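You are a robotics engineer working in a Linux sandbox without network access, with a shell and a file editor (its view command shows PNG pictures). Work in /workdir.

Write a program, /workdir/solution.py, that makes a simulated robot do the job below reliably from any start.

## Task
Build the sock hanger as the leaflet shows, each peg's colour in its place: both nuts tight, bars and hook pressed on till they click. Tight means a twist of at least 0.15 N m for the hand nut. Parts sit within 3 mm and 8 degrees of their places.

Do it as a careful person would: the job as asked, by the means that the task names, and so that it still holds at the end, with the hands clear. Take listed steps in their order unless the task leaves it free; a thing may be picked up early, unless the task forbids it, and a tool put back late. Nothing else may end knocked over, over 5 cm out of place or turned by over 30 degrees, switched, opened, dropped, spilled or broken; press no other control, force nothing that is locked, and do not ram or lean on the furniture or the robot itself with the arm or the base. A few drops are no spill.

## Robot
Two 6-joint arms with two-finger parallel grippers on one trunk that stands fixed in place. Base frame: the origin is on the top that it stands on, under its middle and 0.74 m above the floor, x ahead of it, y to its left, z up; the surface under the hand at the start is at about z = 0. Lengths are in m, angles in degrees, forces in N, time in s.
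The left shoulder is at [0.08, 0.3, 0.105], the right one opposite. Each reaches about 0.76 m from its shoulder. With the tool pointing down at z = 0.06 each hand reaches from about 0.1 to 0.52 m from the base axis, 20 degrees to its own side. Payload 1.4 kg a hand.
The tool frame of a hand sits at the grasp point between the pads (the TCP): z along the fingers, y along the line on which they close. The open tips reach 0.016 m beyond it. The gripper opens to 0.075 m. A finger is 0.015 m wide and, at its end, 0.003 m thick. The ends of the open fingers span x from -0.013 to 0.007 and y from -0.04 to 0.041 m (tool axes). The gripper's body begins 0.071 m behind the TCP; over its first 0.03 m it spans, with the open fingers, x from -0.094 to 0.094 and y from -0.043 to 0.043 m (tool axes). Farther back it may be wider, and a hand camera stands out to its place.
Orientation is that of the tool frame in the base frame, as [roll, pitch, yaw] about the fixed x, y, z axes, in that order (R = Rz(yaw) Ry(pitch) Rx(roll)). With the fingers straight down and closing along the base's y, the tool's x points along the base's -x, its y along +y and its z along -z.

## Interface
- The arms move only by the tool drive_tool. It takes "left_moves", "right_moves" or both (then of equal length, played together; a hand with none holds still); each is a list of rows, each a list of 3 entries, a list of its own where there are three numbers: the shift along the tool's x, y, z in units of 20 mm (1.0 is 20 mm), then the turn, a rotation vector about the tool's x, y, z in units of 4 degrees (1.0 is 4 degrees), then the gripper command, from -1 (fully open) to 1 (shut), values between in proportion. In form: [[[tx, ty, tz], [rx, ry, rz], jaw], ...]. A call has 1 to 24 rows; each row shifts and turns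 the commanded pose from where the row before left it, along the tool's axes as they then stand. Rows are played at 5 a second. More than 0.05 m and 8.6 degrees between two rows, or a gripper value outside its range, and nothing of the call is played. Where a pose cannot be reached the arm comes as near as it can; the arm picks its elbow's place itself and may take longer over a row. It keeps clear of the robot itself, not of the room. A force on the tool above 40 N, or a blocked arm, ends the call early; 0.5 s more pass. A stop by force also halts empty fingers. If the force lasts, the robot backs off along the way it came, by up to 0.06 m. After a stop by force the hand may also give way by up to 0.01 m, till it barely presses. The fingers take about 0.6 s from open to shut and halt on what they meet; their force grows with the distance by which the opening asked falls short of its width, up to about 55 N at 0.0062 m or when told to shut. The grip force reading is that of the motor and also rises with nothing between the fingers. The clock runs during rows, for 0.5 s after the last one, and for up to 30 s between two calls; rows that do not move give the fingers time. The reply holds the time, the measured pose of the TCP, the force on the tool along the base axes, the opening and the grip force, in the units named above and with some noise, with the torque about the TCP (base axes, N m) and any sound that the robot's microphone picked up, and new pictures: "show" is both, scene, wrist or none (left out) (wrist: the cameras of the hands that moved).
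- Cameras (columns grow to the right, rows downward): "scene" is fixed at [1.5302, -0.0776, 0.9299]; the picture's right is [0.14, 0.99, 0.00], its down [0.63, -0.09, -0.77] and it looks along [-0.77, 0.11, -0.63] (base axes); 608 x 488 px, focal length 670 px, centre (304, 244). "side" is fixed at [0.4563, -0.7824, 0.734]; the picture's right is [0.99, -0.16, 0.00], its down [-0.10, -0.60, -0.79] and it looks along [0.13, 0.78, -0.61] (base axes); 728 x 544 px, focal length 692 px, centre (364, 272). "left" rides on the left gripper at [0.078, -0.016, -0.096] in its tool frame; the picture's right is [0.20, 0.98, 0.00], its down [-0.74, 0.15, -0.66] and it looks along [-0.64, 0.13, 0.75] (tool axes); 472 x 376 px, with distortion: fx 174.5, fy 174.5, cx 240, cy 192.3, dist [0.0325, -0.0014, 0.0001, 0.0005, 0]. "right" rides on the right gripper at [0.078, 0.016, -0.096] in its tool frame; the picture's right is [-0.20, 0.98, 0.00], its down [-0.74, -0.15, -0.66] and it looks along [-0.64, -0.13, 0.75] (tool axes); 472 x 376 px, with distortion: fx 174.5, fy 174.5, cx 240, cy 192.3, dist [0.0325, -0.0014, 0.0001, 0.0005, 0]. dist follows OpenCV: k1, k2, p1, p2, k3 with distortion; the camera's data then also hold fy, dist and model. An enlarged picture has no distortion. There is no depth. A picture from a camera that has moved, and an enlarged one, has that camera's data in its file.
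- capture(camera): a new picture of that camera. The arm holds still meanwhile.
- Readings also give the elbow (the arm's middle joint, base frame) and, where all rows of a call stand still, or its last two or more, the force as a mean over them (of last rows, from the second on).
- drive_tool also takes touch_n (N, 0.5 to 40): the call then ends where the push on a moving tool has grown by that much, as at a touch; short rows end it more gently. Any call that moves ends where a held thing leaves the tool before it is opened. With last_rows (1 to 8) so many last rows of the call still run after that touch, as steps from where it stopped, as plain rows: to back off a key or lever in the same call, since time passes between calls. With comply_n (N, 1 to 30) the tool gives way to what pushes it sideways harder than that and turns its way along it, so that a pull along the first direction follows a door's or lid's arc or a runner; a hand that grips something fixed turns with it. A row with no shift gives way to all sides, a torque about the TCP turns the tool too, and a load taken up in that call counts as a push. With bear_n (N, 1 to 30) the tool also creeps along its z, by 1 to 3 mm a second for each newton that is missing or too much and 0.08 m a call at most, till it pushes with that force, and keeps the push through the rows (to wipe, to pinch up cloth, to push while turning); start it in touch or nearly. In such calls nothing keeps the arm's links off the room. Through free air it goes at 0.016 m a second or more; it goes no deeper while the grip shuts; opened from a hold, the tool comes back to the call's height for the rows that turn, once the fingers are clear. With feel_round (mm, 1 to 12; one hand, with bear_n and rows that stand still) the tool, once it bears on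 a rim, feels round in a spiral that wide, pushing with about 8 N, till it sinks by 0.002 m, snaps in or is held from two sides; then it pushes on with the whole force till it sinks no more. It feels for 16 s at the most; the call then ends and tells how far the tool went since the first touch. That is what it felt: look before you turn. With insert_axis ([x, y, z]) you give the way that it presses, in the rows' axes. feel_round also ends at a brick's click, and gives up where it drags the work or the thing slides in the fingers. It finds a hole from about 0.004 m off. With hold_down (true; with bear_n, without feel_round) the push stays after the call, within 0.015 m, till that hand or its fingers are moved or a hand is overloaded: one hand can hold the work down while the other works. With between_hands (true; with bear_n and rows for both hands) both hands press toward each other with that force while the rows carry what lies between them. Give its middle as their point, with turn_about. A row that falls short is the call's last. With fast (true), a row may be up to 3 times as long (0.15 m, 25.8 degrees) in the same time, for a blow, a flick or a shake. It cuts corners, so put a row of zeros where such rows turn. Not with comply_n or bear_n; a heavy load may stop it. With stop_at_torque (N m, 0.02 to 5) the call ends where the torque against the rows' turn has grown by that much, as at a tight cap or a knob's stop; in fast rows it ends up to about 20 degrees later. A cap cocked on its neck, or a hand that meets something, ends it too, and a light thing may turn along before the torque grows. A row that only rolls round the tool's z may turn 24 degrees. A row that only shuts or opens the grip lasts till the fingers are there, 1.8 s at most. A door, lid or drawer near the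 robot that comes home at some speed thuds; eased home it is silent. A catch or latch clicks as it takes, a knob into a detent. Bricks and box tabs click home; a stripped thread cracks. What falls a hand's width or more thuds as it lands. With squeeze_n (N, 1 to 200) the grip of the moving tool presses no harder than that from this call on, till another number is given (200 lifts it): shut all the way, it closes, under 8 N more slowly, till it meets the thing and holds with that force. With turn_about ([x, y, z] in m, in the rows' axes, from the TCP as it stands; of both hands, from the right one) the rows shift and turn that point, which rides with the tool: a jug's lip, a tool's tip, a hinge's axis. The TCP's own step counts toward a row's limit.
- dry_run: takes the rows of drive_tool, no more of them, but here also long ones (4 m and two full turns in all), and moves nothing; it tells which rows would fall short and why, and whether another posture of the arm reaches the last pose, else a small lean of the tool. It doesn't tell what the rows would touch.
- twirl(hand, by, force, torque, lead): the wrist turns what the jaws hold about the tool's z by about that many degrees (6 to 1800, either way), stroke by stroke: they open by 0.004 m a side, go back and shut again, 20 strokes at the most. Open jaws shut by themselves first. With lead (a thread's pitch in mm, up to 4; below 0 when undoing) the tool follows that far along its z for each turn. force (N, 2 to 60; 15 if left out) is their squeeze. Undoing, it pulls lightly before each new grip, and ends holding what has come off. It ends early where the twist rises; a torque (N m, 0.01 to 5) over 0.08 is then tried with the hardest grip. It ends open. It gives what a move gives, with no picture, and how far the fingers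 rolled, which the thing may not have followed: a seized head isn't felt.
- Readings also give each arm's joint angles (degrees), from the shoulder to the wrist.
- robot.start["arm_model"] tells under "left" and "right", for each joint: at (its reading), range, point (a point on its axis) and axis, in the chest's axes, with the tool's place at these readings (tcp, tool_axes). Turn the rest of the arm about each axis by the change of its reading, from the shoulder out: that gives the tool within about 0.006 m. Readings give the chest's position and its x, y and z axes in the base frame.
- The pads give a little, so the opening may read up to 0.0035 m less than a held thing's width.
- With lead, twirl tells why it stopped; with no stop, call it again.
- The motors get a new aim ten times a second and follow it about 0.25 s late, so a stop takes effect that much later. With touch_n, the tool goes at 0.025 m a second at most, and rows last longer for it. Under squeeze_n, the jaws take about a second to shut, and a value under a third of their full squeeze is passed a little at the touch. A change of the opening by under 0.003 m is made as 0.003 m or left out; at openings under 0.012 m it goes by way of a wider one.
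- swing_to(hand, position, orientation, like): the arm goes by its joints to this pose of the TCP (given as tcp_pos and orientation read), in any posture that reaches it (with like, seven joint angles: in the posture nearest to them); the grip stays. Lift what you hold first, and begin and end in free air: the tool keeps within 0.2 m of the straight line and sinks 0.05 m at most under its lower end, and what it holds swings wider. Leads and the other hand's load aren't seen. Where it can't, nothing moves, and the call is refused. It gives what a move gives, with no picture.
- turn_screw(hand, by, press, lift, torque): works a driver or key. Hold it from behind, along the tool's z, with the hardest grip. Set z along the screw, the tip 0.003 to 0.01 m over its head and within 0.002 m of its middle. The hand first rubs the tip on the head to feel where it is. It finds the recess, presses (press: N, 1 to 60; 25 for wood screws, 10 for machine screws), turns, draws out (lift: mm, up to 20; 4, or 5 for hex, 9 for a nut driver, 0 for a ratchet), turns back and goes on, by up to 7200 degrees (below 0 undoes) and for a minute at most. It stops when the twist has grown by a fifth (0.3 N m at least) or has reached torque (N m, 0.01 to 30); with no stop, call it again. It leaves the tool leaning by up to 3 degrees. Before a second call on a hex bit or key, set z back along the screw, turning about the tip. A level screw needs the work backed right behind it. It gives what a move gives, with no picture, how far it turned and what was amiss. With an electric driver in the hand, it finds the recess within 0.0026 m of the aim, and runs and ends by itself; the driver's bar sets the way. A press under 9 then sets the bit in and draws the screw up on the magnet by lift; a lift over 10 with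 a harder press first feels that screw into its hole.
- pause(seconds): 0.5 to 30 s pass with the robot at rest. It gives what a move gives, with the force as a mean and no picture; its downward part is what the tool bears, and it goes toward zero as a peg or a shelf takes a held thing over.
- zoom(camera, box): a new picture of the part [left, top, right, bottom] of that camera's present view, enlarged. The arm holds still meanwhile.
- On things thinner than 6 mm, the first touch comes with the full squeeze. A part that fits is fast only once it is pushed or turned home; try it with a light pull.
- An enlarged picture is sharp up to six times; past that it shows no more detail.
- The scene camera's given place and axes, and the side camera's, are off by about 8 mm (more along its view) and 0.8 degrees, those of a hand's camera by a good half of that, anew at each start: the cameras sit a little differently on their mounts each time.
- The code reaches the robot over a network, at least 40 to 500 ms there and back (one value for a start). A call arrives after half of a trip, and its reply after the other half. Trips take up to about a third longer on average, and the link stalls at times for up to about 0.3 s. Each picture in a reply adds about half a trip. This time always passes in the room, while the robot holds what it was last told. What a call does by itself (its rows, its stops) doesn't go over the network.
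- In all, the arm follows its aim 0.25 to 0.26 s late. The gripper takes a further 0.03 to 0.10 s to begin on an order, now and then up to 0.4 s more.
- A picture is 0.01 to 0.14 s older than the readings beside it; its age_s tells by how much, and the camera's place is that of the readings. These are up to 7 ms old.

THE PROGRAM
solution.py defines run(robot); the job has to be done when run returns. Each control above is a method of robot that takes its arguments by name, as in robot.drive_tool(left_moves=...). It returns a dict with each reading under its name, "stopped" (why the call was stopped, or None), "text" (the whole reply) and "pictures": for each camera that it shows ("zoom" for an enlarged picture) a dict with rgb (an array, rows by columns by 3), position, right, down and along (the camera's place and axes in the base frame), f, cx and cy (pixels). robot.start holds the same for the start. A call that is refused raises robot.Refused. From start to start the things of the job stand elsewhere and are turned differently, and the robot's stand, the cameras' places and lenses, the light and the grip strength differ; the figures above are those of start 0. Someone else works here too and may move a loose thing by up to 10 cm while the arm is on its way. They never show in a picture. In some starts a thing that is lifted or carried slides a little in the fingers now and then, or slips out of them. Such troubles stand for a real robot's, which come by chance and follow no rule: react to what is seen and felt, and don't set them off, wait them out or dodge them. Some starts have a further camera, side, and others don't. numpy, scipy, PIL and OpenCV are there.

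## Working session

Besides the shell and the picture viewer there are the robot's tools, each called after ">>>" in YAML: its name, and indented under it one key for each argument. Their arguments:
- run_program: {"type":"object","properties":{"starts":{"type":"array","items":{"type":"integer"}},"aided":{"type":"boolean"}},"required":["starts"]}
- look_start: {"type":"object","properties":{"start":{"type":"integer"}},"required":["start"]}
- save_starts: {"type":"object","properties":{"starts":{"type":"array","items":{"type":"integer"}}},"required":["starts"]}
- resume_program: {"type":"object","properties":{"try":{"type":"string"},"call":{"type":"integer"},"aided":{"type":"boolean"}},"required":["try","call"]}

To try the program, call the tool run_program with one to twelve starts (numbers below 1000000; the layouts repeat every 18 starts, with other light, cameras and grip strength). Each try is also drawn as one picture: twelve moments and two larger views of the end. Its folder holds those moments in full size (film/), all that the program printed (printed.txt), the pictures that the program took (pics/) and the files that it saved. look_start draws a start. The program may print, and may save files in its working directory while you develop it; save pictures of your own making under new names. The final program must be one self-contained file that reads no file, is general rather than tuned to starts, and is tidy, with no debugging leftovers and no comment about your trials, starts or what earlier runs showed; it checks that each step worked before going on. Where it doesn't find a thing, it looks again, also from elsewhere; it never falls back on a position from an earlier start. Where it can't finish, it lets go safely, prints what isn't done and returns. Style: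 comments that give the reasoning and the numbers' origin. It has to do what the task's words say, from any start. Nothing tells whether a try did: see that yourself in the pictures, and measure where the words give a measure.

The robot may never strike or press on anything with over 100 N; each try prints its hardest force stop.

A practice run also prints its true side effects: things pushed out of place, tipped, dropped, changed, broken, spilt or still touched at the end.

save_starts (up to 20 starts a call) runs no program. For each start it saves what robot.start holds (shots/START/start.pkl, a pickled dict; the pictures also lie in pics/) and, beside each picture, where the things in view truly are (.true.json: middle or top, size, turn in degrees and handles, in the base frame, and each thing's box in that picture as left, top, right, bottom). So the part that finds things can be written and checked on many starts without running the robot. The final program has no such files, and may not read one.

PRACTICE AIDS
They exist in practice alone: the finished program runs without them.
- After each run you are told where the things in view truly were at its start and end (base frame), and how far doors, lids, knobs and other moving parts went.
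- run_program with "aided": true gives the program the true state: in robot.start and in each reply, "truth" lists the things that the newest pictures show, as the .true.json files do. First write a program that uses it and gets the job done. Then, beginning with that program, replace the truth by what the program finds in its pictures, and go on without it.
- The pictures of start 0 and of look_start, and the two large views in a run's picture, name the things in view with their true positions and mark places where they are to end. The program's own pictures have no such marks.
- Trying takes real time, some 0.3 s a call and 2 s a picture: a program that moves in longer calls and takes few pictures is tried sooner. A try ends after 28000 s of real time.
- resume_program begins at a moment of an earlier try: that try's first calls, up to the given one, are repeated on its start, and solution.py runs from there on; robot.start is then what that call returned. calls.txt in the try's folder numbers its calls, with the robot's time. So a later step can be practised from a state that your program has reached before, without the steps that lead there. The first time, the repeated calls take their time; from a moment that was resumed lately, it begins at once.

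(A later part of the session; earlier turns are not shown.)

View /workdir/view/m120.png

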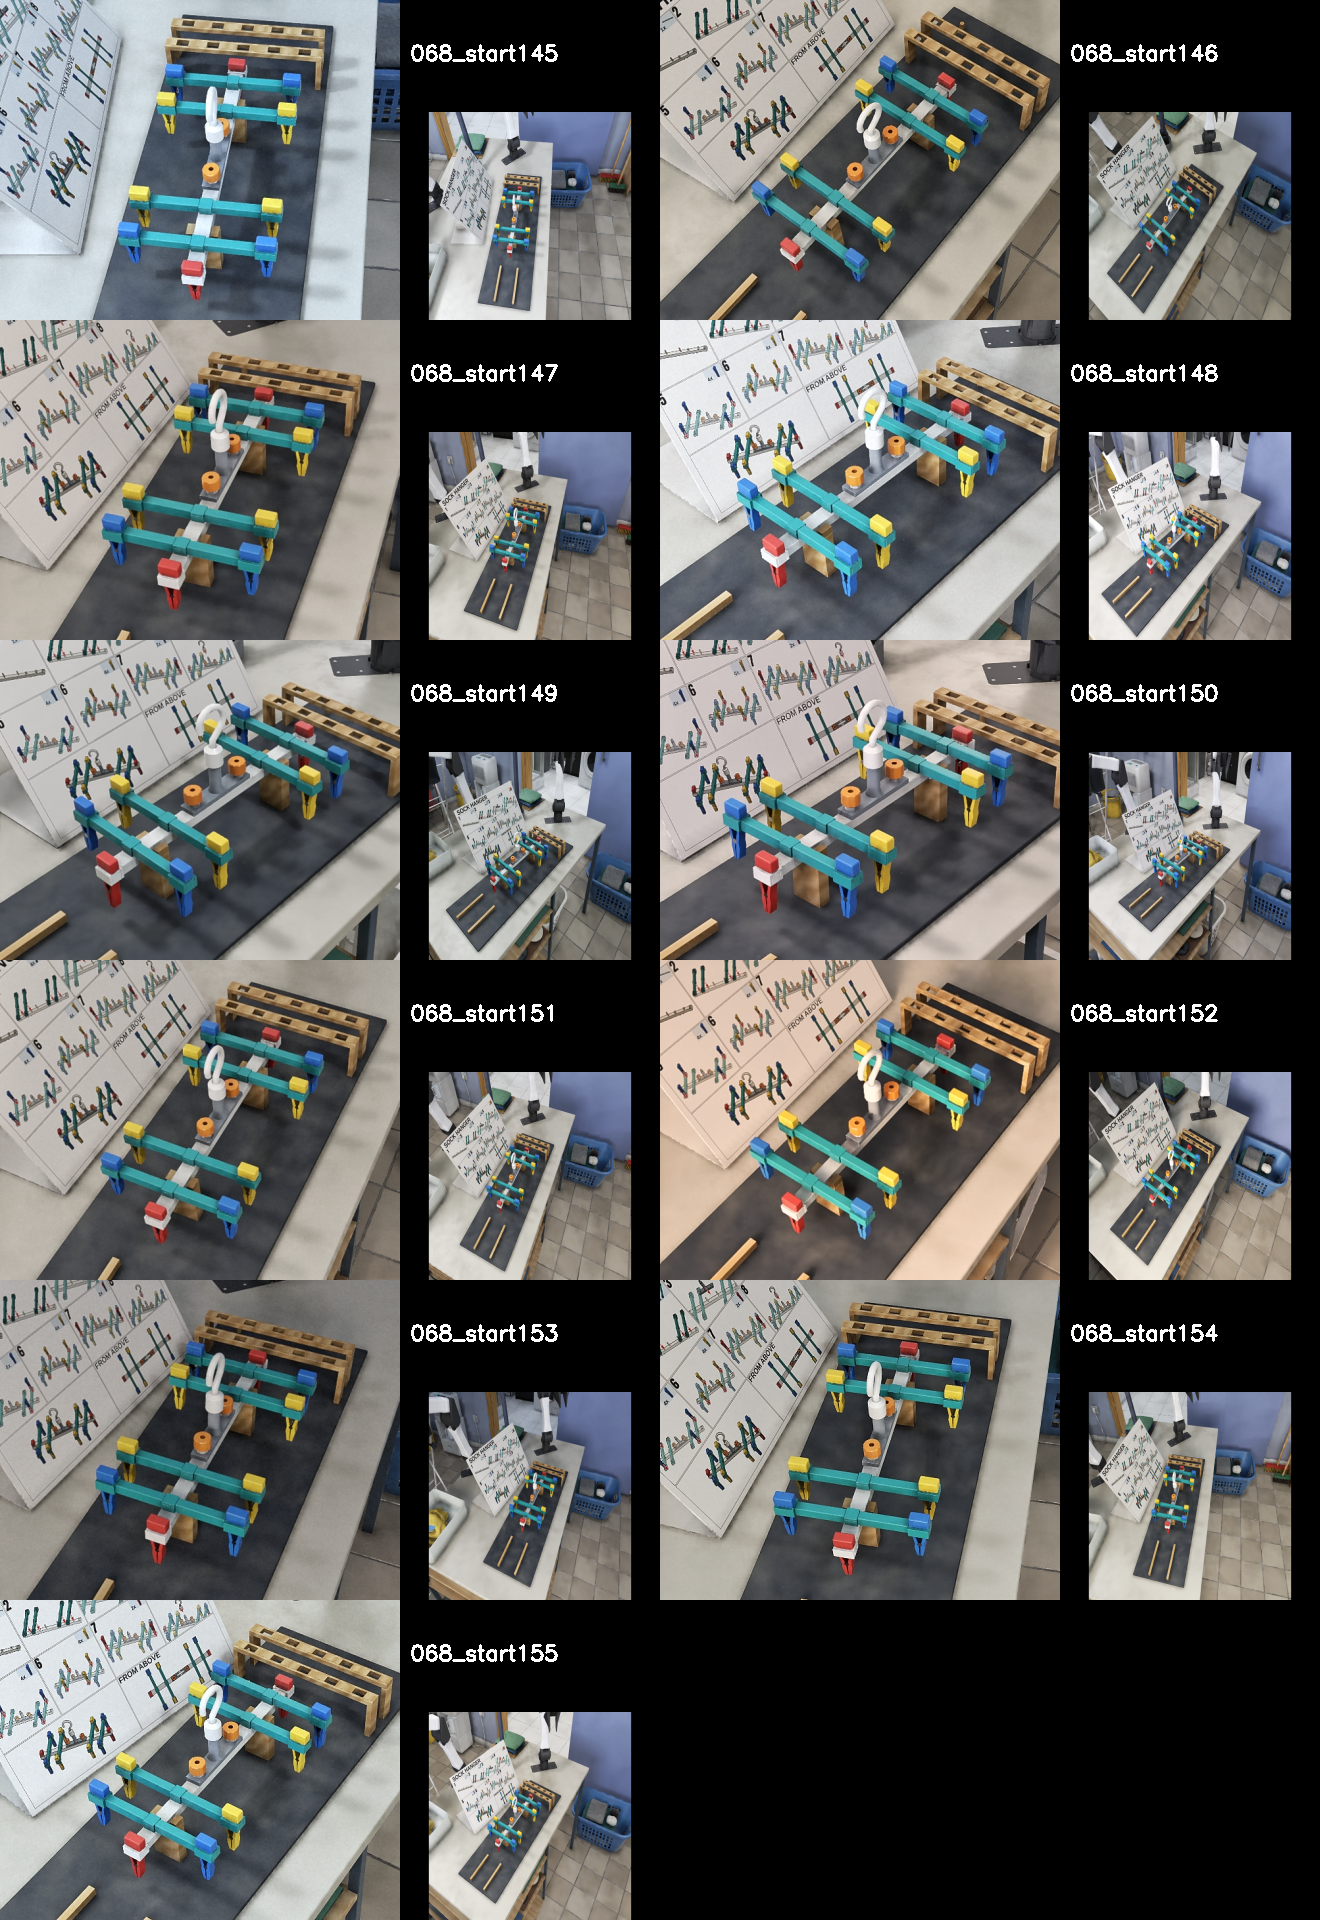

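```bash
cd /workdir; cat dev/ends.py; ls; ls -d */068_* 2>/dev/null | head -20
```

```text
"""OUT run...: the last enlarged picture of the hanger by the scene camera, and the last film frame, for each run."""
import sys,glob,os,json,cv2,numpy as np
tiles=[]
for d in sum((sorted(glob.glob('/workdir/runs/'+g)) for g in sys.argv[2:]),[]):
    fs=sorted(glob.glob(d+'/pics/*_zoom.png'),key=lambda f:int(os.path.basename(f).split('_')[0]))
    if not fs: continue
    z=cv2.resize(cv2.imread(fs[-2]),(400,320),interpolation=cv2.INTER_AREA)
    f=cv2.resize(cv2.imread(sorted(glob.glob(d+'/film/*.png'))[-1]),(260,208),interpolation=cv2.INTER_AREA)
    t=np.zeros((320,660,3),np.uint8); t[:,:400]=z; t[112:,400:]=f
    cv2.putText(t,os.path.basename(d),(410,60),0,.7,(255,255,255),2); tiles.append(t)
while len(tiles)%2: tiles.append(0*tiles[0])
cv2.imwrite('/workdir/view/'+sys.argv[1]+'.png',np.vstack([np.hstack(tiles[i:i+2]) for i in range(0,len(tiles),2)]))
dev
pics
runs
shots
solution.py
src
start0
view
runs/068_start145
runs/068_start146
runs/068_start147
runs/068_start148
runs/068_start149
runs/068_start150
runs/068_start151
runs/068_start152
runs/068_start153
runs/068_start154
runs/068_start155
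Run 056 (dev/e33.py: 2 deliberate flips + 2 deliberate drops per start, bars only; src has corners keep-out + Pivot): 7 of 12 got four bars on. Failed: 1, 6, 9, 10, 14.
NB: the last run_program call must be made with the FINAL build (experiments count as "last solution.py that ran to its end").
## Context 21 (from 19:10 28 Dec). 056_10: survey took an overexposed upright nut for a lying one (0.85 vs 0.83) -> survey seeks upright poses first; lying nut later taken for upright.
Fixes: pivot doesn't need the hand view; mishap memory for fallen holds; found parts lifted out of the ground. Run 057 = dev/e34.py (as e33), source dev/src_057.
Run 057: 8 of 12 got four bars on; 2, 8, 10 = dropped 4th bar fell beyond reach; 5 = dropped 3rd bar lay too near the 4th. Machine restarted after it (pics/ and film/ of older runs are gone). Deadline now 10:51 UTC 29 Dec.
```

```bash
cd /workdir; ls runs/068_start146; ls runs/068_start146/film; ls runs/068_start146/pics | tail -12; cat runs/068_start146/printed.txt | tail -60
```

```text
calls.txt
film
film.png
pics
printed.txt
solution.py
00_0s.png
01_60s.png
02_118s.png
03_172s.png
04_244s.png
05_340s.png
06_526s.png
07_722s.png
08_891s.png
09_1043s.png
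10_1289s.png
11_1478s.png
989_zoom.json
989_zoom.png
991_zoom.json
991_zoom.png
992_zoom.json
992_zoom.png
994_zoom.json
994_zoom.png
995_zoom.json
995_zoom.png
999_zoom.json
999_zoom.png
The hanger is built.
```

```bash
cd /workdir; cat runs/068_start148/printed.txt | tail -40; cat dev/pf.py
```

```text
Trying again, as the nut is not seen in the hand.
The hanger is built.
"""Pictures of a final-build try by call number: pf.py out cols run:a-b,c"""
import sys,glob,os,json
from PIL import Image, ImageDraw
out=sys.argv[1]; cols=int(sys.argv[2]); ims=[]
for spec in sys.argv[3:]:
    run,ns=spec.split(':'); d='/workdir/runs/'+run
    calls=[l.split() for l in open(d+'/calls.txt')]
    z=[(int(c[0]),c[1]) for c in calls if c[3]=='zoom']
    fs=sorted(glob.glob(d+'/pics/*_zoom.png'),key=lambda f:int(os.path.basename(f).split('_')[0]))
    pf={n:(f,t) for (n,t),f in zip(z,fs[len(fs)-len(z):])}
    sel=[]
    for t in ns.split(','):
        if '-' in t: a,b=map(int,t.split('-')); sel+=[n for n in range(a,b+1) if n in pf]
        else: sel.append(int(t))
    for n in sel:
        if n in pf:
            im=Image.open(pf[n][0]).convert('RGB').resize((378,300)); ImageDraw.Draw(im).text((4,285),f'{n} {pf[n][1]}s',fill=(255,0,0)); ims.append(im)
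rows=-(-len(ims)//cols); M=Image.new('RGB',(378*cols,300*rows))
for i,im in enumerate(ims): M.paste(im,(i%cols*378,i//cols*300))
M.save('/workdir/view/'+out+'.png')
```

```bash
cd /workdir; python3 - <<'E'
import glob,os,cv2,numpy as np,json
d='runs/068_start146'
fs=sorted(glob.glob(d+'/pics/*_zoom.png'),key=lambda f:int(os.path.basename(f).split('_')[0]))
print([os.path.basename(f) for f in fs[-6:]])
ims=[cv2.resize(cv2.imread(f),(640,510)) for f in fs[-4:]]
cv2.imwrite('view/m121.png',np.vstack([np.hstack(ims[:2]),np.hstack(ims[2:])]))
E
tail -8 runs/068_start146/calls.txt | cut -c1-200
```

```text
['1169_zoom.png', '1170_zoom.png', '1172_zoom.png', '1173_zoom.png', '1174_zoom.png', '1175_zoom.png']
1109 1471.4 s zoom
1110 1472.3 s zoom
1111 1472.4 s zoom
1112 1476.9 s drive_tool
1113 1477.0 s zoom
1114 1477.1 s zoom
1115 1477.8 s zoom
1116 1477.8 s zoom
```

View /workdir/view/m121.png

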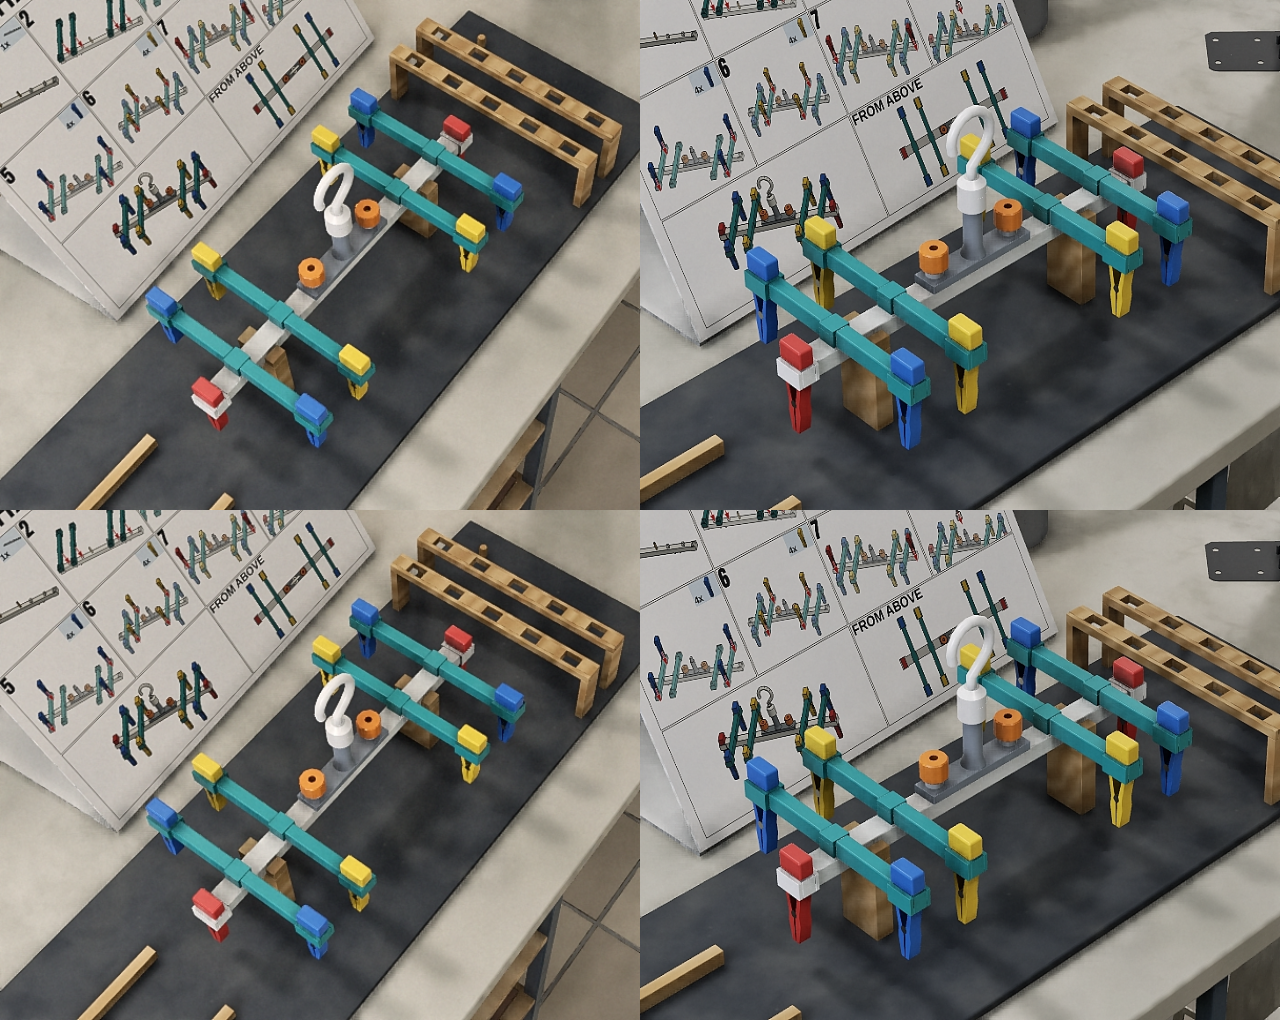

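```bash
cd /workdir; grep -n "twirl" runs/068_start148/calls.txt | head -30; echo; grep -n "twirl" runs/068_start146/calls.txt | head; grep -n "not seen in the hand" -B25 -A12 solution.py | sed -n 1,90p
```

```text
2353-            if np.linalg.norm(pose_step(T, arm.hand.T)[3:]) > 4 * DEG:
2354-                arm.slide(T, 0.3, free=False)
2355-                self.detach(arm, start.base)
2356-                raise Trouble(f'the {part} sticks in its slot')
2357-        arm.slide(shift(z=start.rise) @ T if start.entry else arm.raised(T, start.rise))
2358-        if stages:
2359-            arm.set_jaws(0, 200)
2360-
2361-    # --- placing
2362-
2363-    def watch(self, arm, base, point, doubt=1.0, cameras=1, pressed=False):
2364-        """Finds the load in the hand, and the hand against what is to take it."""
2365-        part, holders = arm.load, base.chain()[:-2]
2366-        base.cov = spread(0.2, (0.1, 0.1, 0.25))
2367-        self.spine.cov = spine_doubt(part) + pressed * spread((0, 0, 1.4), (1, 0.25, 0))
2368-        self.tray.cov = spread((0.2, 0.2, 1.4), 0.05)
2369-        firm, loose = spread(doubt, doubt), slid(part, 5, 9) + spread(1, 1)
2370-        free = [part] + (holders or [self.tray] * pressed)
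2371-        for part.cov, attempts in ((firm, 1), (loose, 2 if pressed else 4)):
2372-            fit = self.look(arm, cube(point, 0.045), free, part, cameras, pressed, attempts)
2373-            if not pressed and not fit.shows(part, 0.75, fit.views[0]):
2374-                fit = fit.insist(part, [firm] + 4 * [loose])
2375-            if fit.agrees() and fit.shows(part, 0.6):
2376-                return fit
2377-            fit.undo()
2378:        raise Trouble(f'the {part} is not seen in the hand')
2379-
2380-    def eased(self, arm, T):
2381-        """The tool's pose that has the load at T. A peg's tip has so much play that the peg may lean
2382-        about it, if that eases the arm."""
2383-        if arm.load.name not in COLOURS:
2384-            return self.carrying(arm, T)
2385-        tip, axis = shift(z=-PEG_LENGTH * MM), arm.load.T[1, :3]
2386-        leans = np.array([0, -1, 1, -2, 2, -3, 3, -4, 4, -5, 5, -6, 6])
2387-        tools = np.array([self.carrying(arm, T @ tip @ pose(rot_exp(axis * lean * DEG)) @ inv(tip)) for lean in leans])
2388-        return tools[np.argmin(self.strain(arm, tools[:, None]) + (leans / (1.5 + abs(axis[0]))) ** 2)]
2389-
2390-    def enter(self, arm, end):
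--
2673-
2674-class Job(Handling):
2675-    # --- the leaflet
2676-
2677-    def fit_leaflet(self, cameras, doubt):
2678-        self.leaflet.cov = doubt
2679-        region = cube(apply(self.leaflet.world(), self.leaflet.shape.middle), (0.23, 0.23, 0.16))
2680-        fit = self.fit([(camera, region) for camera in cameras], [self.leaflet], self.things, 2)
2681-        return fit
2682-
2683-    def see_leaflet(self, arm, doubt):
2684-        """The hand's camera is so near the board that its view may not fit; then the fixed ones have to do."""
2685-        return any(self.keep(self.fit_leaflet(cameras, doubt), self.leaflet, 0.55)
2686-                   for cameras in (self.fixed + [arm.camera], self.fixed))
2687-
2688-    def check_leaflet_held(self, arm):
2689-        """The board is too thin for the jaws' reading to tell, and it may slide in them. The views can't
2690-        tell that from an error of the arm, so the arm isn't calibrated by them."""
2691-        for doubt in (slid(self.leaflet, 6, 5) + spread(3, 1), spread(20, 8)):
2692-            fit = self.fit_leaflet(self.fixed, doubt)
2693-            T = self.leaflet.world()
2694-            fit.undo()
2695-            if fit.agrees() and fit.shows(self.leaflet, 0.55) and T[2, 3] > 0.008:
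2696-                self.leaflet.T = inv(arm.hand.T) @ T
2697-                return
2698:        raise Trouble('the leaflet is not seen in the hand')
2699-
2700-    def carry_leaflet(self, arm, hold, goal):
2701-        """It is carried slowly and nearly upright, as it hangs from the grip by a long lever."""
2702-        leaflet, start = self.leaflet, self.leaflet.T
2703-        arm.slide(start @ hold.reach)
2704-        arm.settle(start @ hold.reach, tries=2)
2705-        arm.set_jaws(0, 200)
2706-        self.attach(arm, leaflet, hold)
2707-        arm.bear(-2.75 * UP, apply(leaflet.T, (0, -0.085, 0.08)))  # its weight, at its centre of mass
2708-        arm.slide(self.carrying(arm, shift(z=0.03) @ start), 0.3, free=False)
2709-        self.check_leaflet_held(arm)
2710-        self.travel(arm, shift(z=0.06) @ goal @ hold.T, pace=0.45, room=0.025, lean=18 * DEG)
```

```bash
cd /workdir; awk '$2>150 && $2<560' runs/068_start148/calls.txt | awk '{printf "%s:%s:%s  ", $1,$2,substr($4,1,5)} END{print ""}' | fold -w 220
```

```text
77:151.5:drive  78:151.7:zoom  79:152.1:zoom  80:153.8:drive  81:154.0:zoom  82:155.2:swing  83:156.2:swing  84:157.1:swing  85:158.1:swing  86:160.7:drive  87:161.7:drive  88:162.8:drive  89:168.3:drive  90:168.5:zoom  
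91:168.9:zoom  92:169.5:zoom  93:169.8:zoom  94:172.4:pause  95:172.7:zoom  96:173.0:zoom  97:174.0:zoom  98:174.4:zoom  99:176.2:zoom  100:184.6:drive  101:184.9:zoom  102:185.2:zoom  103:187.1:drive  104:188.2:drive  1
05:189.6:drive  106:189.9:zoom  107:190.3:zoom  108:192.6:drive  109:192.9:zoom  110:193.3:zoom  111:194.9:drive  112:195.2:zoom  113:196.3:swing  114:197.3:swing  115:198.3:swing  116:200.2:drive  117:201.3:drive  118:2
02.4:drive  119:207.7:drive  120:207.9:zoom  121:208.3:zoom  122:208.9:zoom  123:209.2:zoom  124:210.9:drive  125:212.0:drive  126:213.4:drive  127:213.7:zoom  128:214.0:zoom  129:218.6:drive  130:223.1:drive  131:223.3:
zoom  132:223.7:zoom  133:228.6:drive  134:228.8:zoom  135:229.2:zoom  136:231.7:drive  137:232.0:zoom  138:232.3:zoom  139:234.0:drive  140:234.2:zoom  141:235.4:swing  142:238.1:drive  143:239.0:drive  144:240.2:drive 
 145:244.8:drive  146:245.1:zoom  147:245.4:zoom  148:245.8:zoom  149:247.7:swing  150:248.0:zoom  151:248.3:zoom  152:249.7:swing  153:249.9:zoom  154:250.3:zoom  155:251.8:drive  156:253.1:drive  157:253.4:zoom  158:25
3.7:zoom  159:258.3:drive  160:258.6:zoom  161:258.9:zoom  162:260.7:drive  163:260.9:zoom  164:262.0:swing  165:263.0:swing  166:265.1:drive  167:266.1:drive  168:267.3:drive  169:271.1:drive  170:271.4:zoom  171:271.7:
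zoom  172:272.1:zoom  173:273.6:swing  174:273.9:zoom  175:274.2:zoom  176:275.6:swing  177:275.8:zoom  178:276.2:zoom  179:277.6:drive  180:279.0:drive  181:279.3:zoom  182:279.7:zoom  183:284.4:drive  184:285.9:pause  
185:286.2:zoom  186:286.6:zoom  187:288.2:drive  188:289.8:pause  189:290.0:zoom  190:291.2:swing  191:292.1:swing  192:294.6:drive  193:296.1:drive  194:297.2:drive  195:300.5:drive  196:300.7:zoom  197:301.1:zoom  198:
301.4:zoom  199:302.9:swing  200:303.1:zoom  201:303.5:zoom  202:304.9:swing  203:305.1:zoom  204:305.5:zoom  205:306.7:swing  206:307.0:zoom  207:307.4:zoom  208:308.8:drive  209:310.2:drive  210:310.4:zoom  211:310.8:z
oom  212:314.7:drive  213:314.9:zoom  214:315.3:zoom  215:316.9:drive  216:318.4:pause  217:318.7:zoom  218:319.8:swing  219:322.0:drive  220:323.4:drive  221:324.6:drive  222:327.8:drive  223:328.1:zoom  224:328.4:zoom 
 225:328.8:zoom  226:330.3:swing  227:330.6:zoom  228:330.9:zoom  229:332.3:swing  230:332.5:zoom  231:332.9:zoom  232:334.4:drive  233:335.7:drive  234:336.0:zoom  235:336.3:zoom  236:339.4:drive  237:340.9:pause  238:3
41.1:zoom  239:341.5:zoom  240:343.3:drive  241:344.9:pause  242:345.1:zoom  243:346.3:swing  244:347.3:swing  245:348.2:swing  246:350.7:drive  247:352.2:drive  248:357.6:drive  249:357.8:zoom  250:358.2:zoom  251:360.1
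:drive  252:360.3:zoom  253:361.6:swing  254:363.5:drive  255:364.9:drive  256:365.9:swing  257:366.9:swing  258:367.9:swing  259:368.8:swing  260:369.8:swing  261:370.9:swing  262:372.0:swing  263:373.1:swing  264:374.1
:swing  265:375.1:swing  266:376.2:swing  267:377.3:swing  268:378.3:swing  269:379.3:swing  270:380.4:swing  271:381.5:swing  272:382.6:swing  273:383.6:swing  274:384.6:swing  275:385.7:swing  276:387.2:swing  277:388.
3:swing  278:389.2:swing  279:390.3:swing  280:391.2:drive  281:392.2:swing  282:393.2:swing  283:394.2:swing  284:395.3:swing  285:396.3:swing  286:397.3:swing  287:398.3:drive  288:399.3:swing  289:400.2:swing  290:401
.2:swing  291:402.2:swing  292:403.4:drive  293:404.5:drive  294:405.5:drive  295:406.9:drive  296:407.8:drive  297:409.2:drive  298:409.4:zoom  299:409.8:zoom  300:412.2:pause  301:412.4:zoom  302:412.8:zoom  303:413.5:
zoom  304:413.8:zoom  305:419.9:drive  306:421.5:drive  307:423.1:pause  308:423.3:zoom  309:423.7:zoom  310:425.4:drive  311:426.9:pause  312:427.2:zoom  313:428.4:swing  314:429.4:swing  315:431.3:drive  316:432.8:driv
e  317:433.8:swing  318:434.8:swing  319:435.8:swing  320:436.8:swing  321:437.9:swing  322:438.9:swing  323:439.9:swing  324:441.0:swing  325:442.1:swing  326:443.1:swing  327:444.1:swing  328:445.1:swing  329:446.1:swi
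ng  330:447.6:drive  331:448.5:swing  332:449.5:swing  333:450.7:drive  334:451.6:drive  335:453.1:drive  336:453.4:zoom  337:453.7:zoom  338:456.1:pause  339:456.3:zoom  340:456.6:zoom  341:459.8:drive  342:460.1:zoom  
343:460.4:zoom  344:462.3:drive  345:462.6:zoom  346:463.9:swing  347:464.8:swing  348:466.8:drive  349:468.2:drive  350:469.2:swing  351:470.1:swing  352:471.1:swing  353:472.2:swing  354:473.3:swing  355:474.3:swing  3
56:475.3:swing  357:476.3:swing  358:477.4:swing  359:478.4:swing  360:479.4:swing  361:480.4:swing  362:481.9:drive  363:482.9:swing  364:483.9:swing  365:485.0:drive  366:486.0:drive  367:487.4:drive  368:487.6:zoom  3
69:488.0:zoom  370:489.0:zoom  371:489.3:zoom  372:496.5:drive  373:499.6:drive  374:499.8:zoom  375:500.2:zoom  376:502.0:drive  377:502.3:zoom  378:504.8:pause  379:505.0:zoom  380:506.8:swing  381:508.7:drive  382:509
.7:drive  383:511.1:drive  384:517.8:drive  385:518.1:zoom  386:518.4:zoom  387:519.9:swing  388:520.1:zoom  389:520.5:zoom  390:521.9:swing  391:522.1:zoom  392:522.5:zoom  393:524.5:drive  394:525.7:drive  395:527.0:dr
ive  396:527.3:zoom  397:527.6:zoom  398:534.3:drive  399:539.7:drive  400:540.0:zoom  401:540.3:zoom  402:542.1:drive  403:542.3:zoom  404:543.7:swing  405:546.3:drive  406:547.8:drive  407:548.9:drive  408:552.0:drive 
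 409:552.3:zoom  410:552.7:zoom  411:554.1:swing  412:554.3:zoom  413:554.7:zoom  414:556.1:swing  415:556.3:zoom  416:556.7:zoom  417:558.1:swing  418:558.4:zoom  419:558.7:zoom  
```

```bash
cd /workdir; awk '$2>555 && $2<1000' runs/068_start148/calls.txt | awk '{printf "%s:%s:%s  ", $1,int($2),substr($4,1,2)} END{print ""}' | fold -w 220; python3 dev/pf.py m122 5 068_start148:84-140
```

```text
414:556:sw  415:556:zo  416:556:zo  417:558:sw  418:558:zo  419:558:zo  420:560:dr  421:561:dr  422:561:zo  423:562:zo  424:566:dr  425:566:zo  426:568:sw  427:569:sw  428:570:dr  429:573:dr  430:575:dr  431:578:dr  432:
580:dr  433:582:dr  434:584:dr  435:587:dr  436:589:dr  437:592:dr  438:593:dr  439:596:dr  440:597:sw  441:598:dr  442:602:dr  443:603:dr  444:606:dr  445:607:dr  446:610:dr  447:612:dr  448:615:dr  449:615:zo  450:617:
dr  451:620:dr  452:622:dr  453:625:dr  454:627:dr  455:630:dr  456:631:dr  457:634:dr  458:636:dr  459:639:dr  460:640:dr  461:643:dr  462:645:dr  463:648:dr  464:649:dr  465:652:dr  466:654:dr  467:657:dr  468:659:dr  
469:661:dr  470:662:zo  471:664:dr  472:667:dr  473:668:dr  474:671:dr  475:673:dr  476:676:dr  477:678:dr  478:681:dr  479:682:dr  480:686:dr  481:687:dr  482:690:dr  483:692:dr  484:695:dr  485:696:dr  486:699:dr  487:
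701:dr  488:704:dr  489:705:dr  490:708:dr  491:708:zo  492:711:dr  493:714:dr  494:715:dr  495:718:dr  496:720:dr  497:723:dr  498:724:dr  499:727:dr  500:729:dr  501:732:dr  502:733:dr  503:736:dr  504:738:dr  505:741:
dr  506:742:dr  507:745:dr  508:747:dr  509:751:dr  510:751:dr  511:754:dr  512:755:zo  513:757:dr  514:760:dr  515:761:dr  516:764:dr  517:765:sw  518:766:sw  519:768:dr  520:771:dr  521:773:dr  522:776:dr  523:777:dr  
524:781:dr  525:782:dr  526:785:dr  527:787:dr  528:790:dr  529:791:dr  530:794:dr  531:796:dr  532:799:dr  533:800:dr  534:803:dr  535:803:zo  536:806:dr  537:809:dr  538:810:dr  539:813:dr  540:815:dr  541:818:dr  542:
819:dr  543:822:dr  544:824:dr  545:827:dr  546:828:dr  547:831:dr  548:833:dr  549:836:dr  550:837:dr  551:840:dr  552:842:dr  553:846:dr  554:847:dr  555:850:dr  556:850:zo  557:852:dr  558:855:dr  559:857:dr  560:860:
dr  561:861:dr  562:867:dr  563:868:dr  564:871:dr  565:871:zo  566:873:dr  567:878:dr  568:879:dr  569:882:dr  570:882:zo  571:884:dr  572:891:dr  573:892:sw  574:893:dr  575:895:dr  576:896:zo  577:897:dr  578:899:dr  
579:900:sw  580:901:dr  581:902:dr  582:903:dr  583:904:dr  584:905:zo  585:905:zo  586:911:dr  587:911:zo  588:912:zo  589:914:dr  590:914:zo  591:915:sw  592:918:dr  593:919:dr  594:920:dr  595:923:dr  596:924:zo  597:
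924:zo  598:926:sw  599:926:zo  600:926:zo  601:928:sw  602:928:zo  603:928:zo  604:930:dr  605:931:dr  606:932:zo  607:932:zo  608:938:dr  609:941:dr  610:942:zo  611:943:sw  612:945:dr  613:949:dr  614:950:dr  615:954:
dr  616:956:dr  617:960:dr  618:962:dr  619:966:dr  620:968:dr  621:972:dr  622:973:dr  623:977:dr  624:978:sw  625:980:dr  626:984:dr  627:986:dr  628:990:dr  629:991:dr  630:996:dr  631:997:dr  
```

View /workdir/view/m122.png

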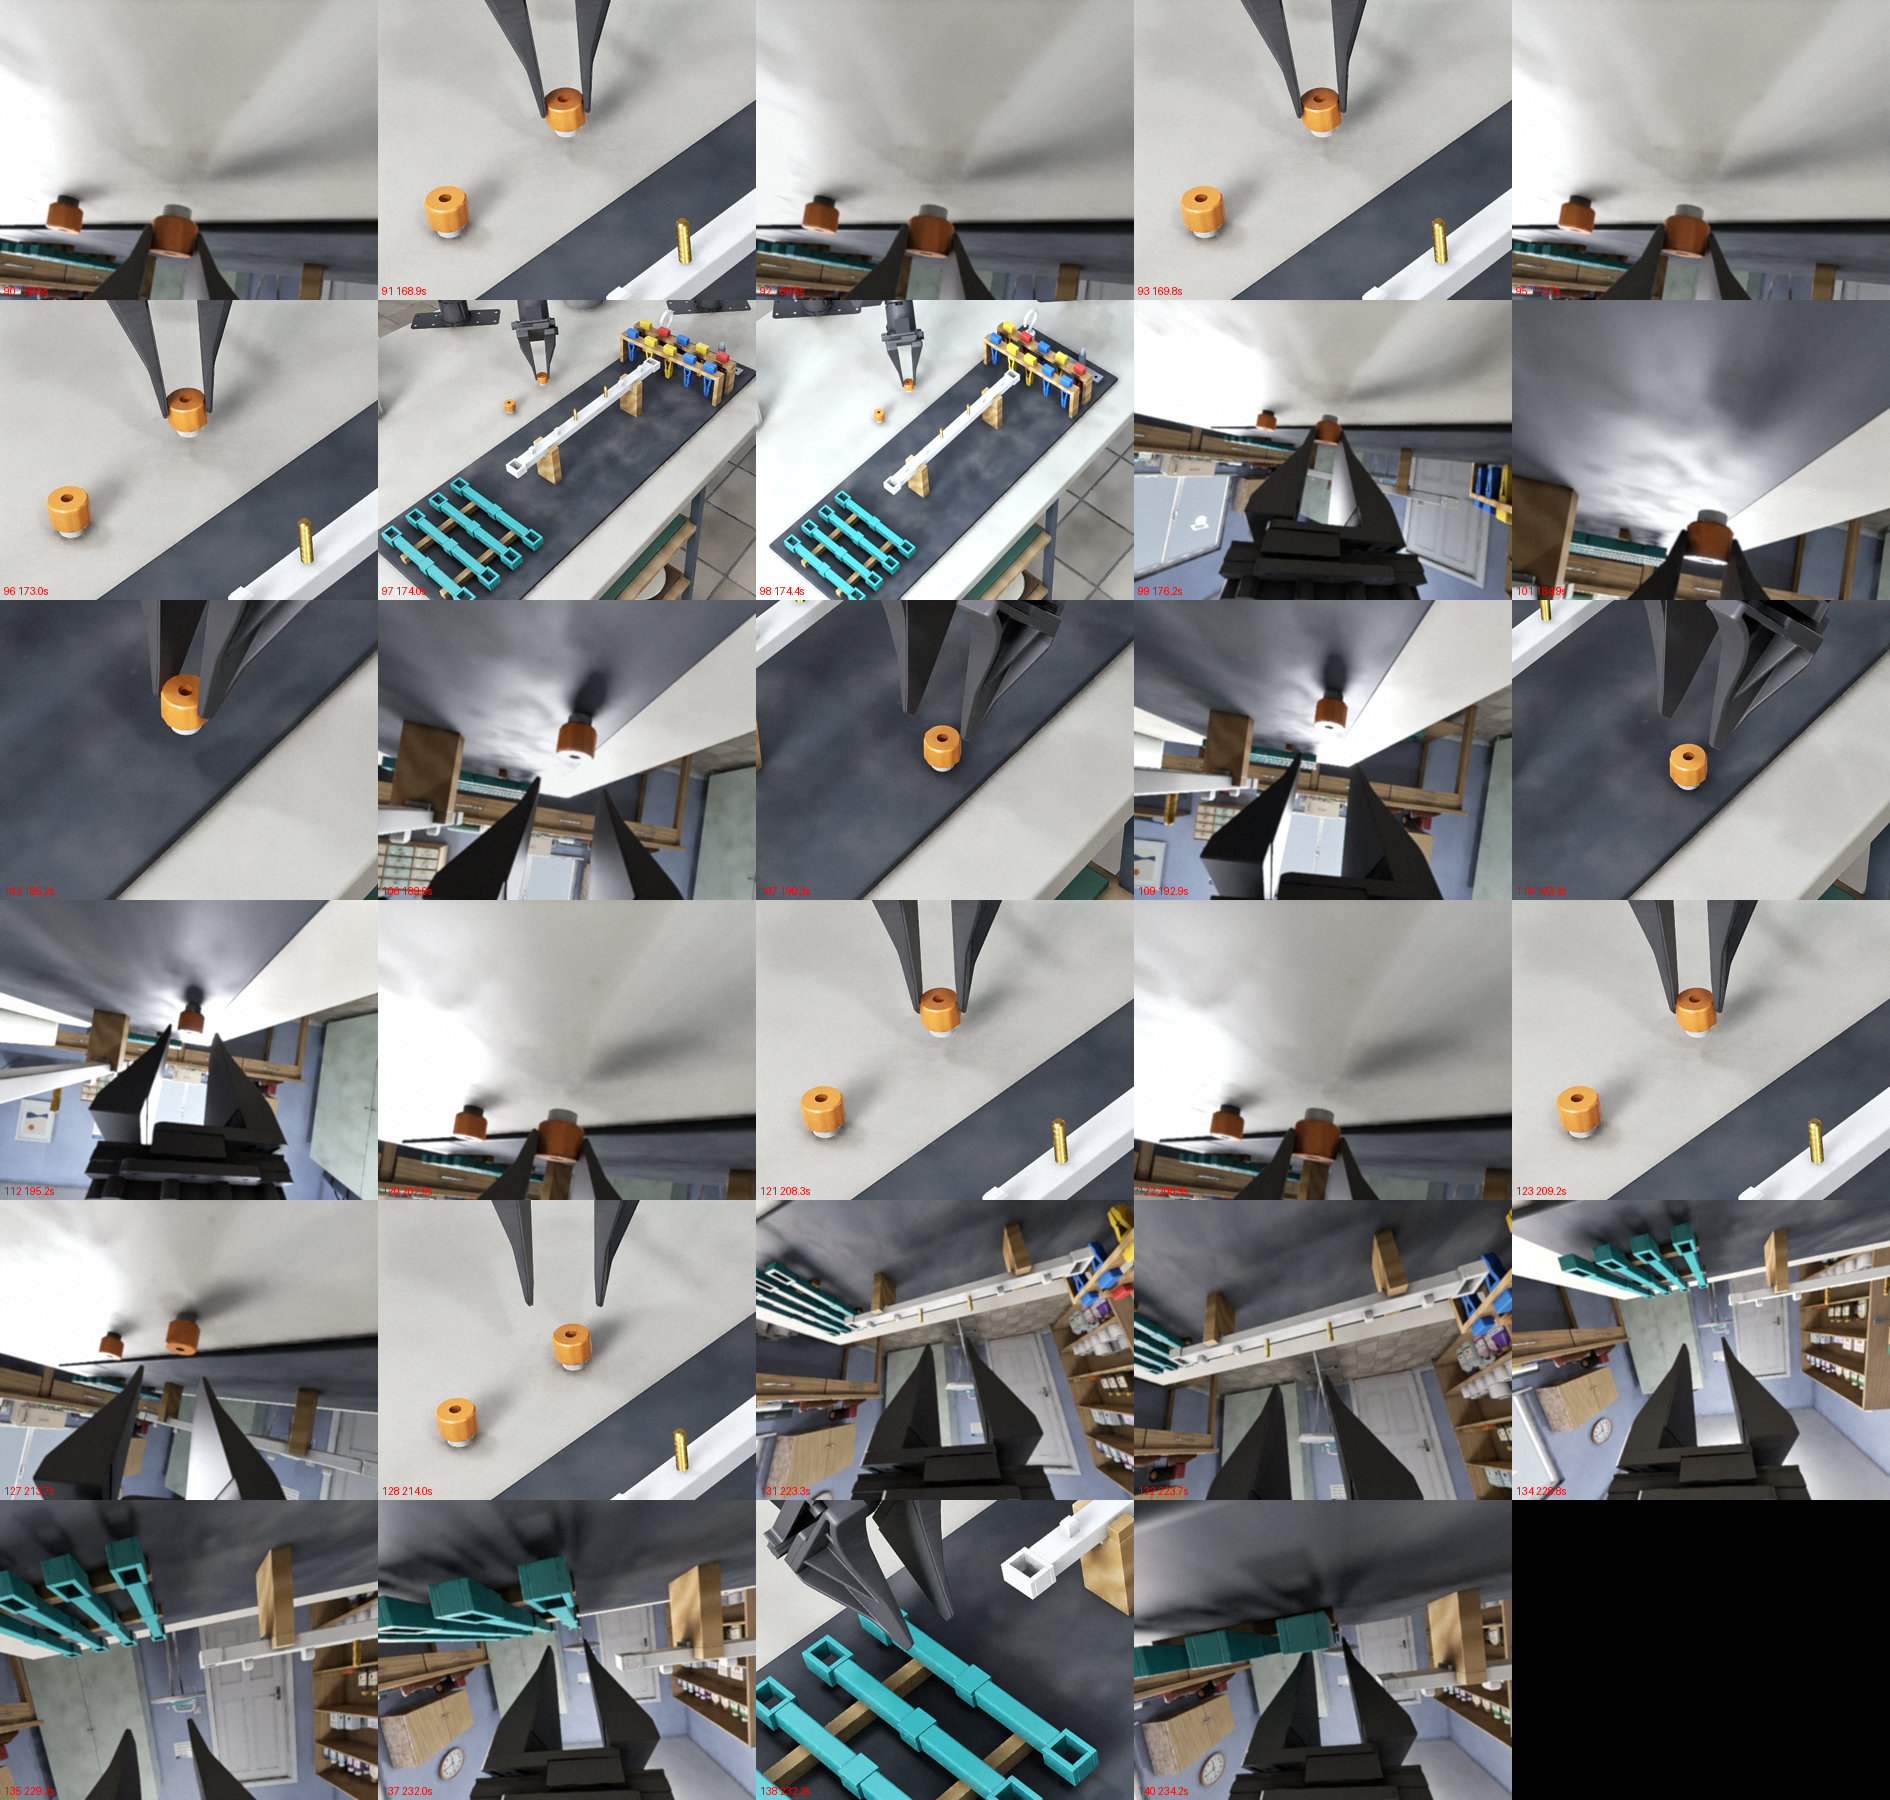

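```bash
cd /workdir; sed -n 1,45p solution.py; echo ...; grep -nEi "truth|open\(|pickle|imwrite|debug|TODO|\brun [0-9]|start [0-9]|earlier (run|start|tr)|trial" solution.py | head -20; echo "--- side:"; grep -n "'side'" solution.py; for d in runs/068_*; do echo -n "$(basename $d):$(ls $d/pics | grep -c '_side.png') "; cmp -s $d/solution.py solution.py && echo same || echo DIFFERENT; done; python3 -m py_compile solution.py && echo compiles; rm -rf __pycache__
```

```text
"""Builds the sock hanger that the leaflet shows.

The arms are soft and their readings are off by more than the parts' play, so nothing is placed by the
readings alone. Each thing has a shape, which is fitted to the edges in the cameras' pictures; the same fits
calibrate the cameras and the arms. A part is looked at before it is gripped, over its place, while it goes
in and after it is let go. Whatever isn't where it should be is sought anew and brought again.

From the top down: poses, shapes, fitting, kinematics, the things, the arms, the workplace, finding things,
taking and placing, and the job. Lengths are in m and angles in radians, unless a comment or a name says
otherwise. Costs only rank the ways to do a thing: about 1 is easy, and 10 is at the end of an arm's reach.
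"""

import contextlib
import itertools
import math

import cv2
import numpy as np
from scipy.linalg import block_diag
from scipy.spatial.transform import Rotation

MM = 0.001
DEG = math.pi / 180
UP = np.array([0.0, 0.0, 1.0])


# ---------------------------------------------------------------- poses

def pose(rot=None, pos=None):
    out = np.eye(4)
    if rot is not None:
        out[:3, :3] = rot
    if pos is not None:
        out[:3, 3] = pos
    return out


def shift(x=0.0, y=0.0, z=0.0):
    return pose(pos=(x, y, z))


def inv(T):
    return pose(T[:3, :3].T, -T[:3, :3].T @ T[:3, 3])


...
493:            trials = mean + self.random.standard_normal((1200, len(cov))) @ np.linalg.cholesky(cov).T
494:            at = np.clip(trials.astype(np.float32) @ J.T + steps + 0.5, 0, 2 * steps).astype(np.int32)
495:            far = np.sum((trials + strayed) @ self.prior_info * (trials + strayed), 1)
496:            best = trials[np.argsort(0.1 * far - soft[at + rows].sum(1))[:40]]
1166:        trials = path[1:-1, None] + 0.002 * np.eye(7, 6, -1)
1167:        miss = faults(trials.reshape(-1, 6)).reshape(len(trials), 7, -1) + 4 * MM
--- side:
1190:                      for name in ('scene', 'side') if name in pictures]
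068_start145:1 same
068_start146:1 same
068_start147:1 same
068_start148:1 same
068_start149:1 same
068_start150:1 same
068_start151:1 same
068_start152:1 same
068_start153:1 same
068_start154:1 same
068_start155:1 same
compiles
```

```bash
cd /workdir; tail -95 solution.py
```

```text
                    turned, stopped = self.turn(arm, stud() @ stroke, squeeze, 0.8, stop_at_torque=0.3)
                    stops.append(stopped)
                    squeeze += 5 * (to_go < -200 * DEG and not stopped)
                    if stops[-2:] == [True, True] or sum(stops) == 3:  # a single stop could be the joints' friction
                        self.fast.add(nut)
                        return
                to_go -= turned
                nut.T[2, 3] = max(PLATE * MM, nut.T[2, 3] - turned / (2 * math.pi) * MM)
        finally:
            self.back_off(arm, NUT_OPENING)
            self.refit_tray()

    def put_nut(self, side):
        ends = stations(self.spine, places(side * STUD, 0, PLATE, ANY_TURN), STUD_HEIGHT - PLATE, [10])
        nut = self.bring(self.named('nut', self.tray), ends)
        for _ in range(3):
            try:
                self.tighten(nut)
            except Trouble as trouble:
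                trouble.report()
                self.restore(nut)
            if nut in self.fast:
                return
        raise Trouble('the nut did not get tight')

    def put_pegs(self, group):
        """A peg hangs in its eye by its head, so it can be let go a few millimetres above its place."""
        for x, y in EYES[group]:
            base, goals = self.spine, places(x, 0, 0)
            if y:
                base = min(self.bars, key=lambda bar: abs(bar.T[0, 3] - x * MM))
                goals = places(0, y * np.sign(base.T[0, 0]), BEAM)
            self.bring(self.named(self.colours[group], self.tray), stations(base, goals, PEG_LENGTH, (4, 11, 18, 25)))

    def put_hook(self):
        ends = stations(self.spine, places(0, 0, COLUMN_TOP, [0]), POST_TOP - COLUMN_TOP, [5])
        self.press_home({self.arms[0]: self.bring(self.named('hook', self.tray), ends)})

    def clear_hands(self):
        for arm in self.arms:
            self.rest(arm)

    def look_over(self):
        """With the hands clear, makes sure that each part is still in its place."""
        self.clear_hands()
        region = apply(self.spine.world(), cube((0, 0, 0.02), (0.19, 0.1, 0.08)))
        self.spine.cov = spread(0.7, (2.5, 0.2, 0.2))
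        self.keep(self.fit([(camera, region) for camera in self.fixed], [self.spine], self.kit()))
        for part in self.strays([part for part in self.ends if self.spine in part.chain()], region):
            self.restore(part)
        self.clear_hands()

    def give_up(self):
        """Leaves things as tidy as they can be left; one failure doesn't keep it from the rest."""
        for arm in self.arms:
                if arm.load is not None:
                    self.unload(arm)
            if self.leaflet_home is not None:
                self.return_leaflet()
            self.clear_hands()

    def steps(self):
        """The leaflet goes back before the hook goes on, as the hook would stand in its way."""
        return [('finding the things', self.survey),
                ('reading the leaflet', self.read_leaflet),
                ('moving the leaflet aside', self.park_leaflet),
                ('setting out the nuts', self.set_out_nuts),
                ('setting the bars on the spine', self.put_bars),
                ('pressing the bars home', self.press_bars),
                ('setting the post on the studs', self.put_post),
                ('the first nut', lambda: self.put_nut(1)),
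                ('the second nut', lambda: self.put_nut(-1)),
                ('the outer bars\' pegs', lambda: self.put_pegs(0)),
                ('the inner bars\' pegs', lambda: self.put_pegs(1)),
                ('the spine\'s pegs', lambda: self.put_pegs(2)),
                ('looking the hanger over', self.look_over),
                ('putting the leaflet back', self.return_leaflet),
                ('the hook', self.put_hook),
                ('the last look', self.look_over)]


def run(robot):
    job = Job(robot)
    steps = job.steps()
    try:
        while steps:
            steps[0][1]()
            steps.pop(0)
        print('The hanger is built.')
    except Exception as trouble:  # whatever it is, the hands are not to be left holding something
        print(f'Stopped, as {trouble}. Not done:', ', '.join(what for what, _ in steps))
        job.give_up()
```

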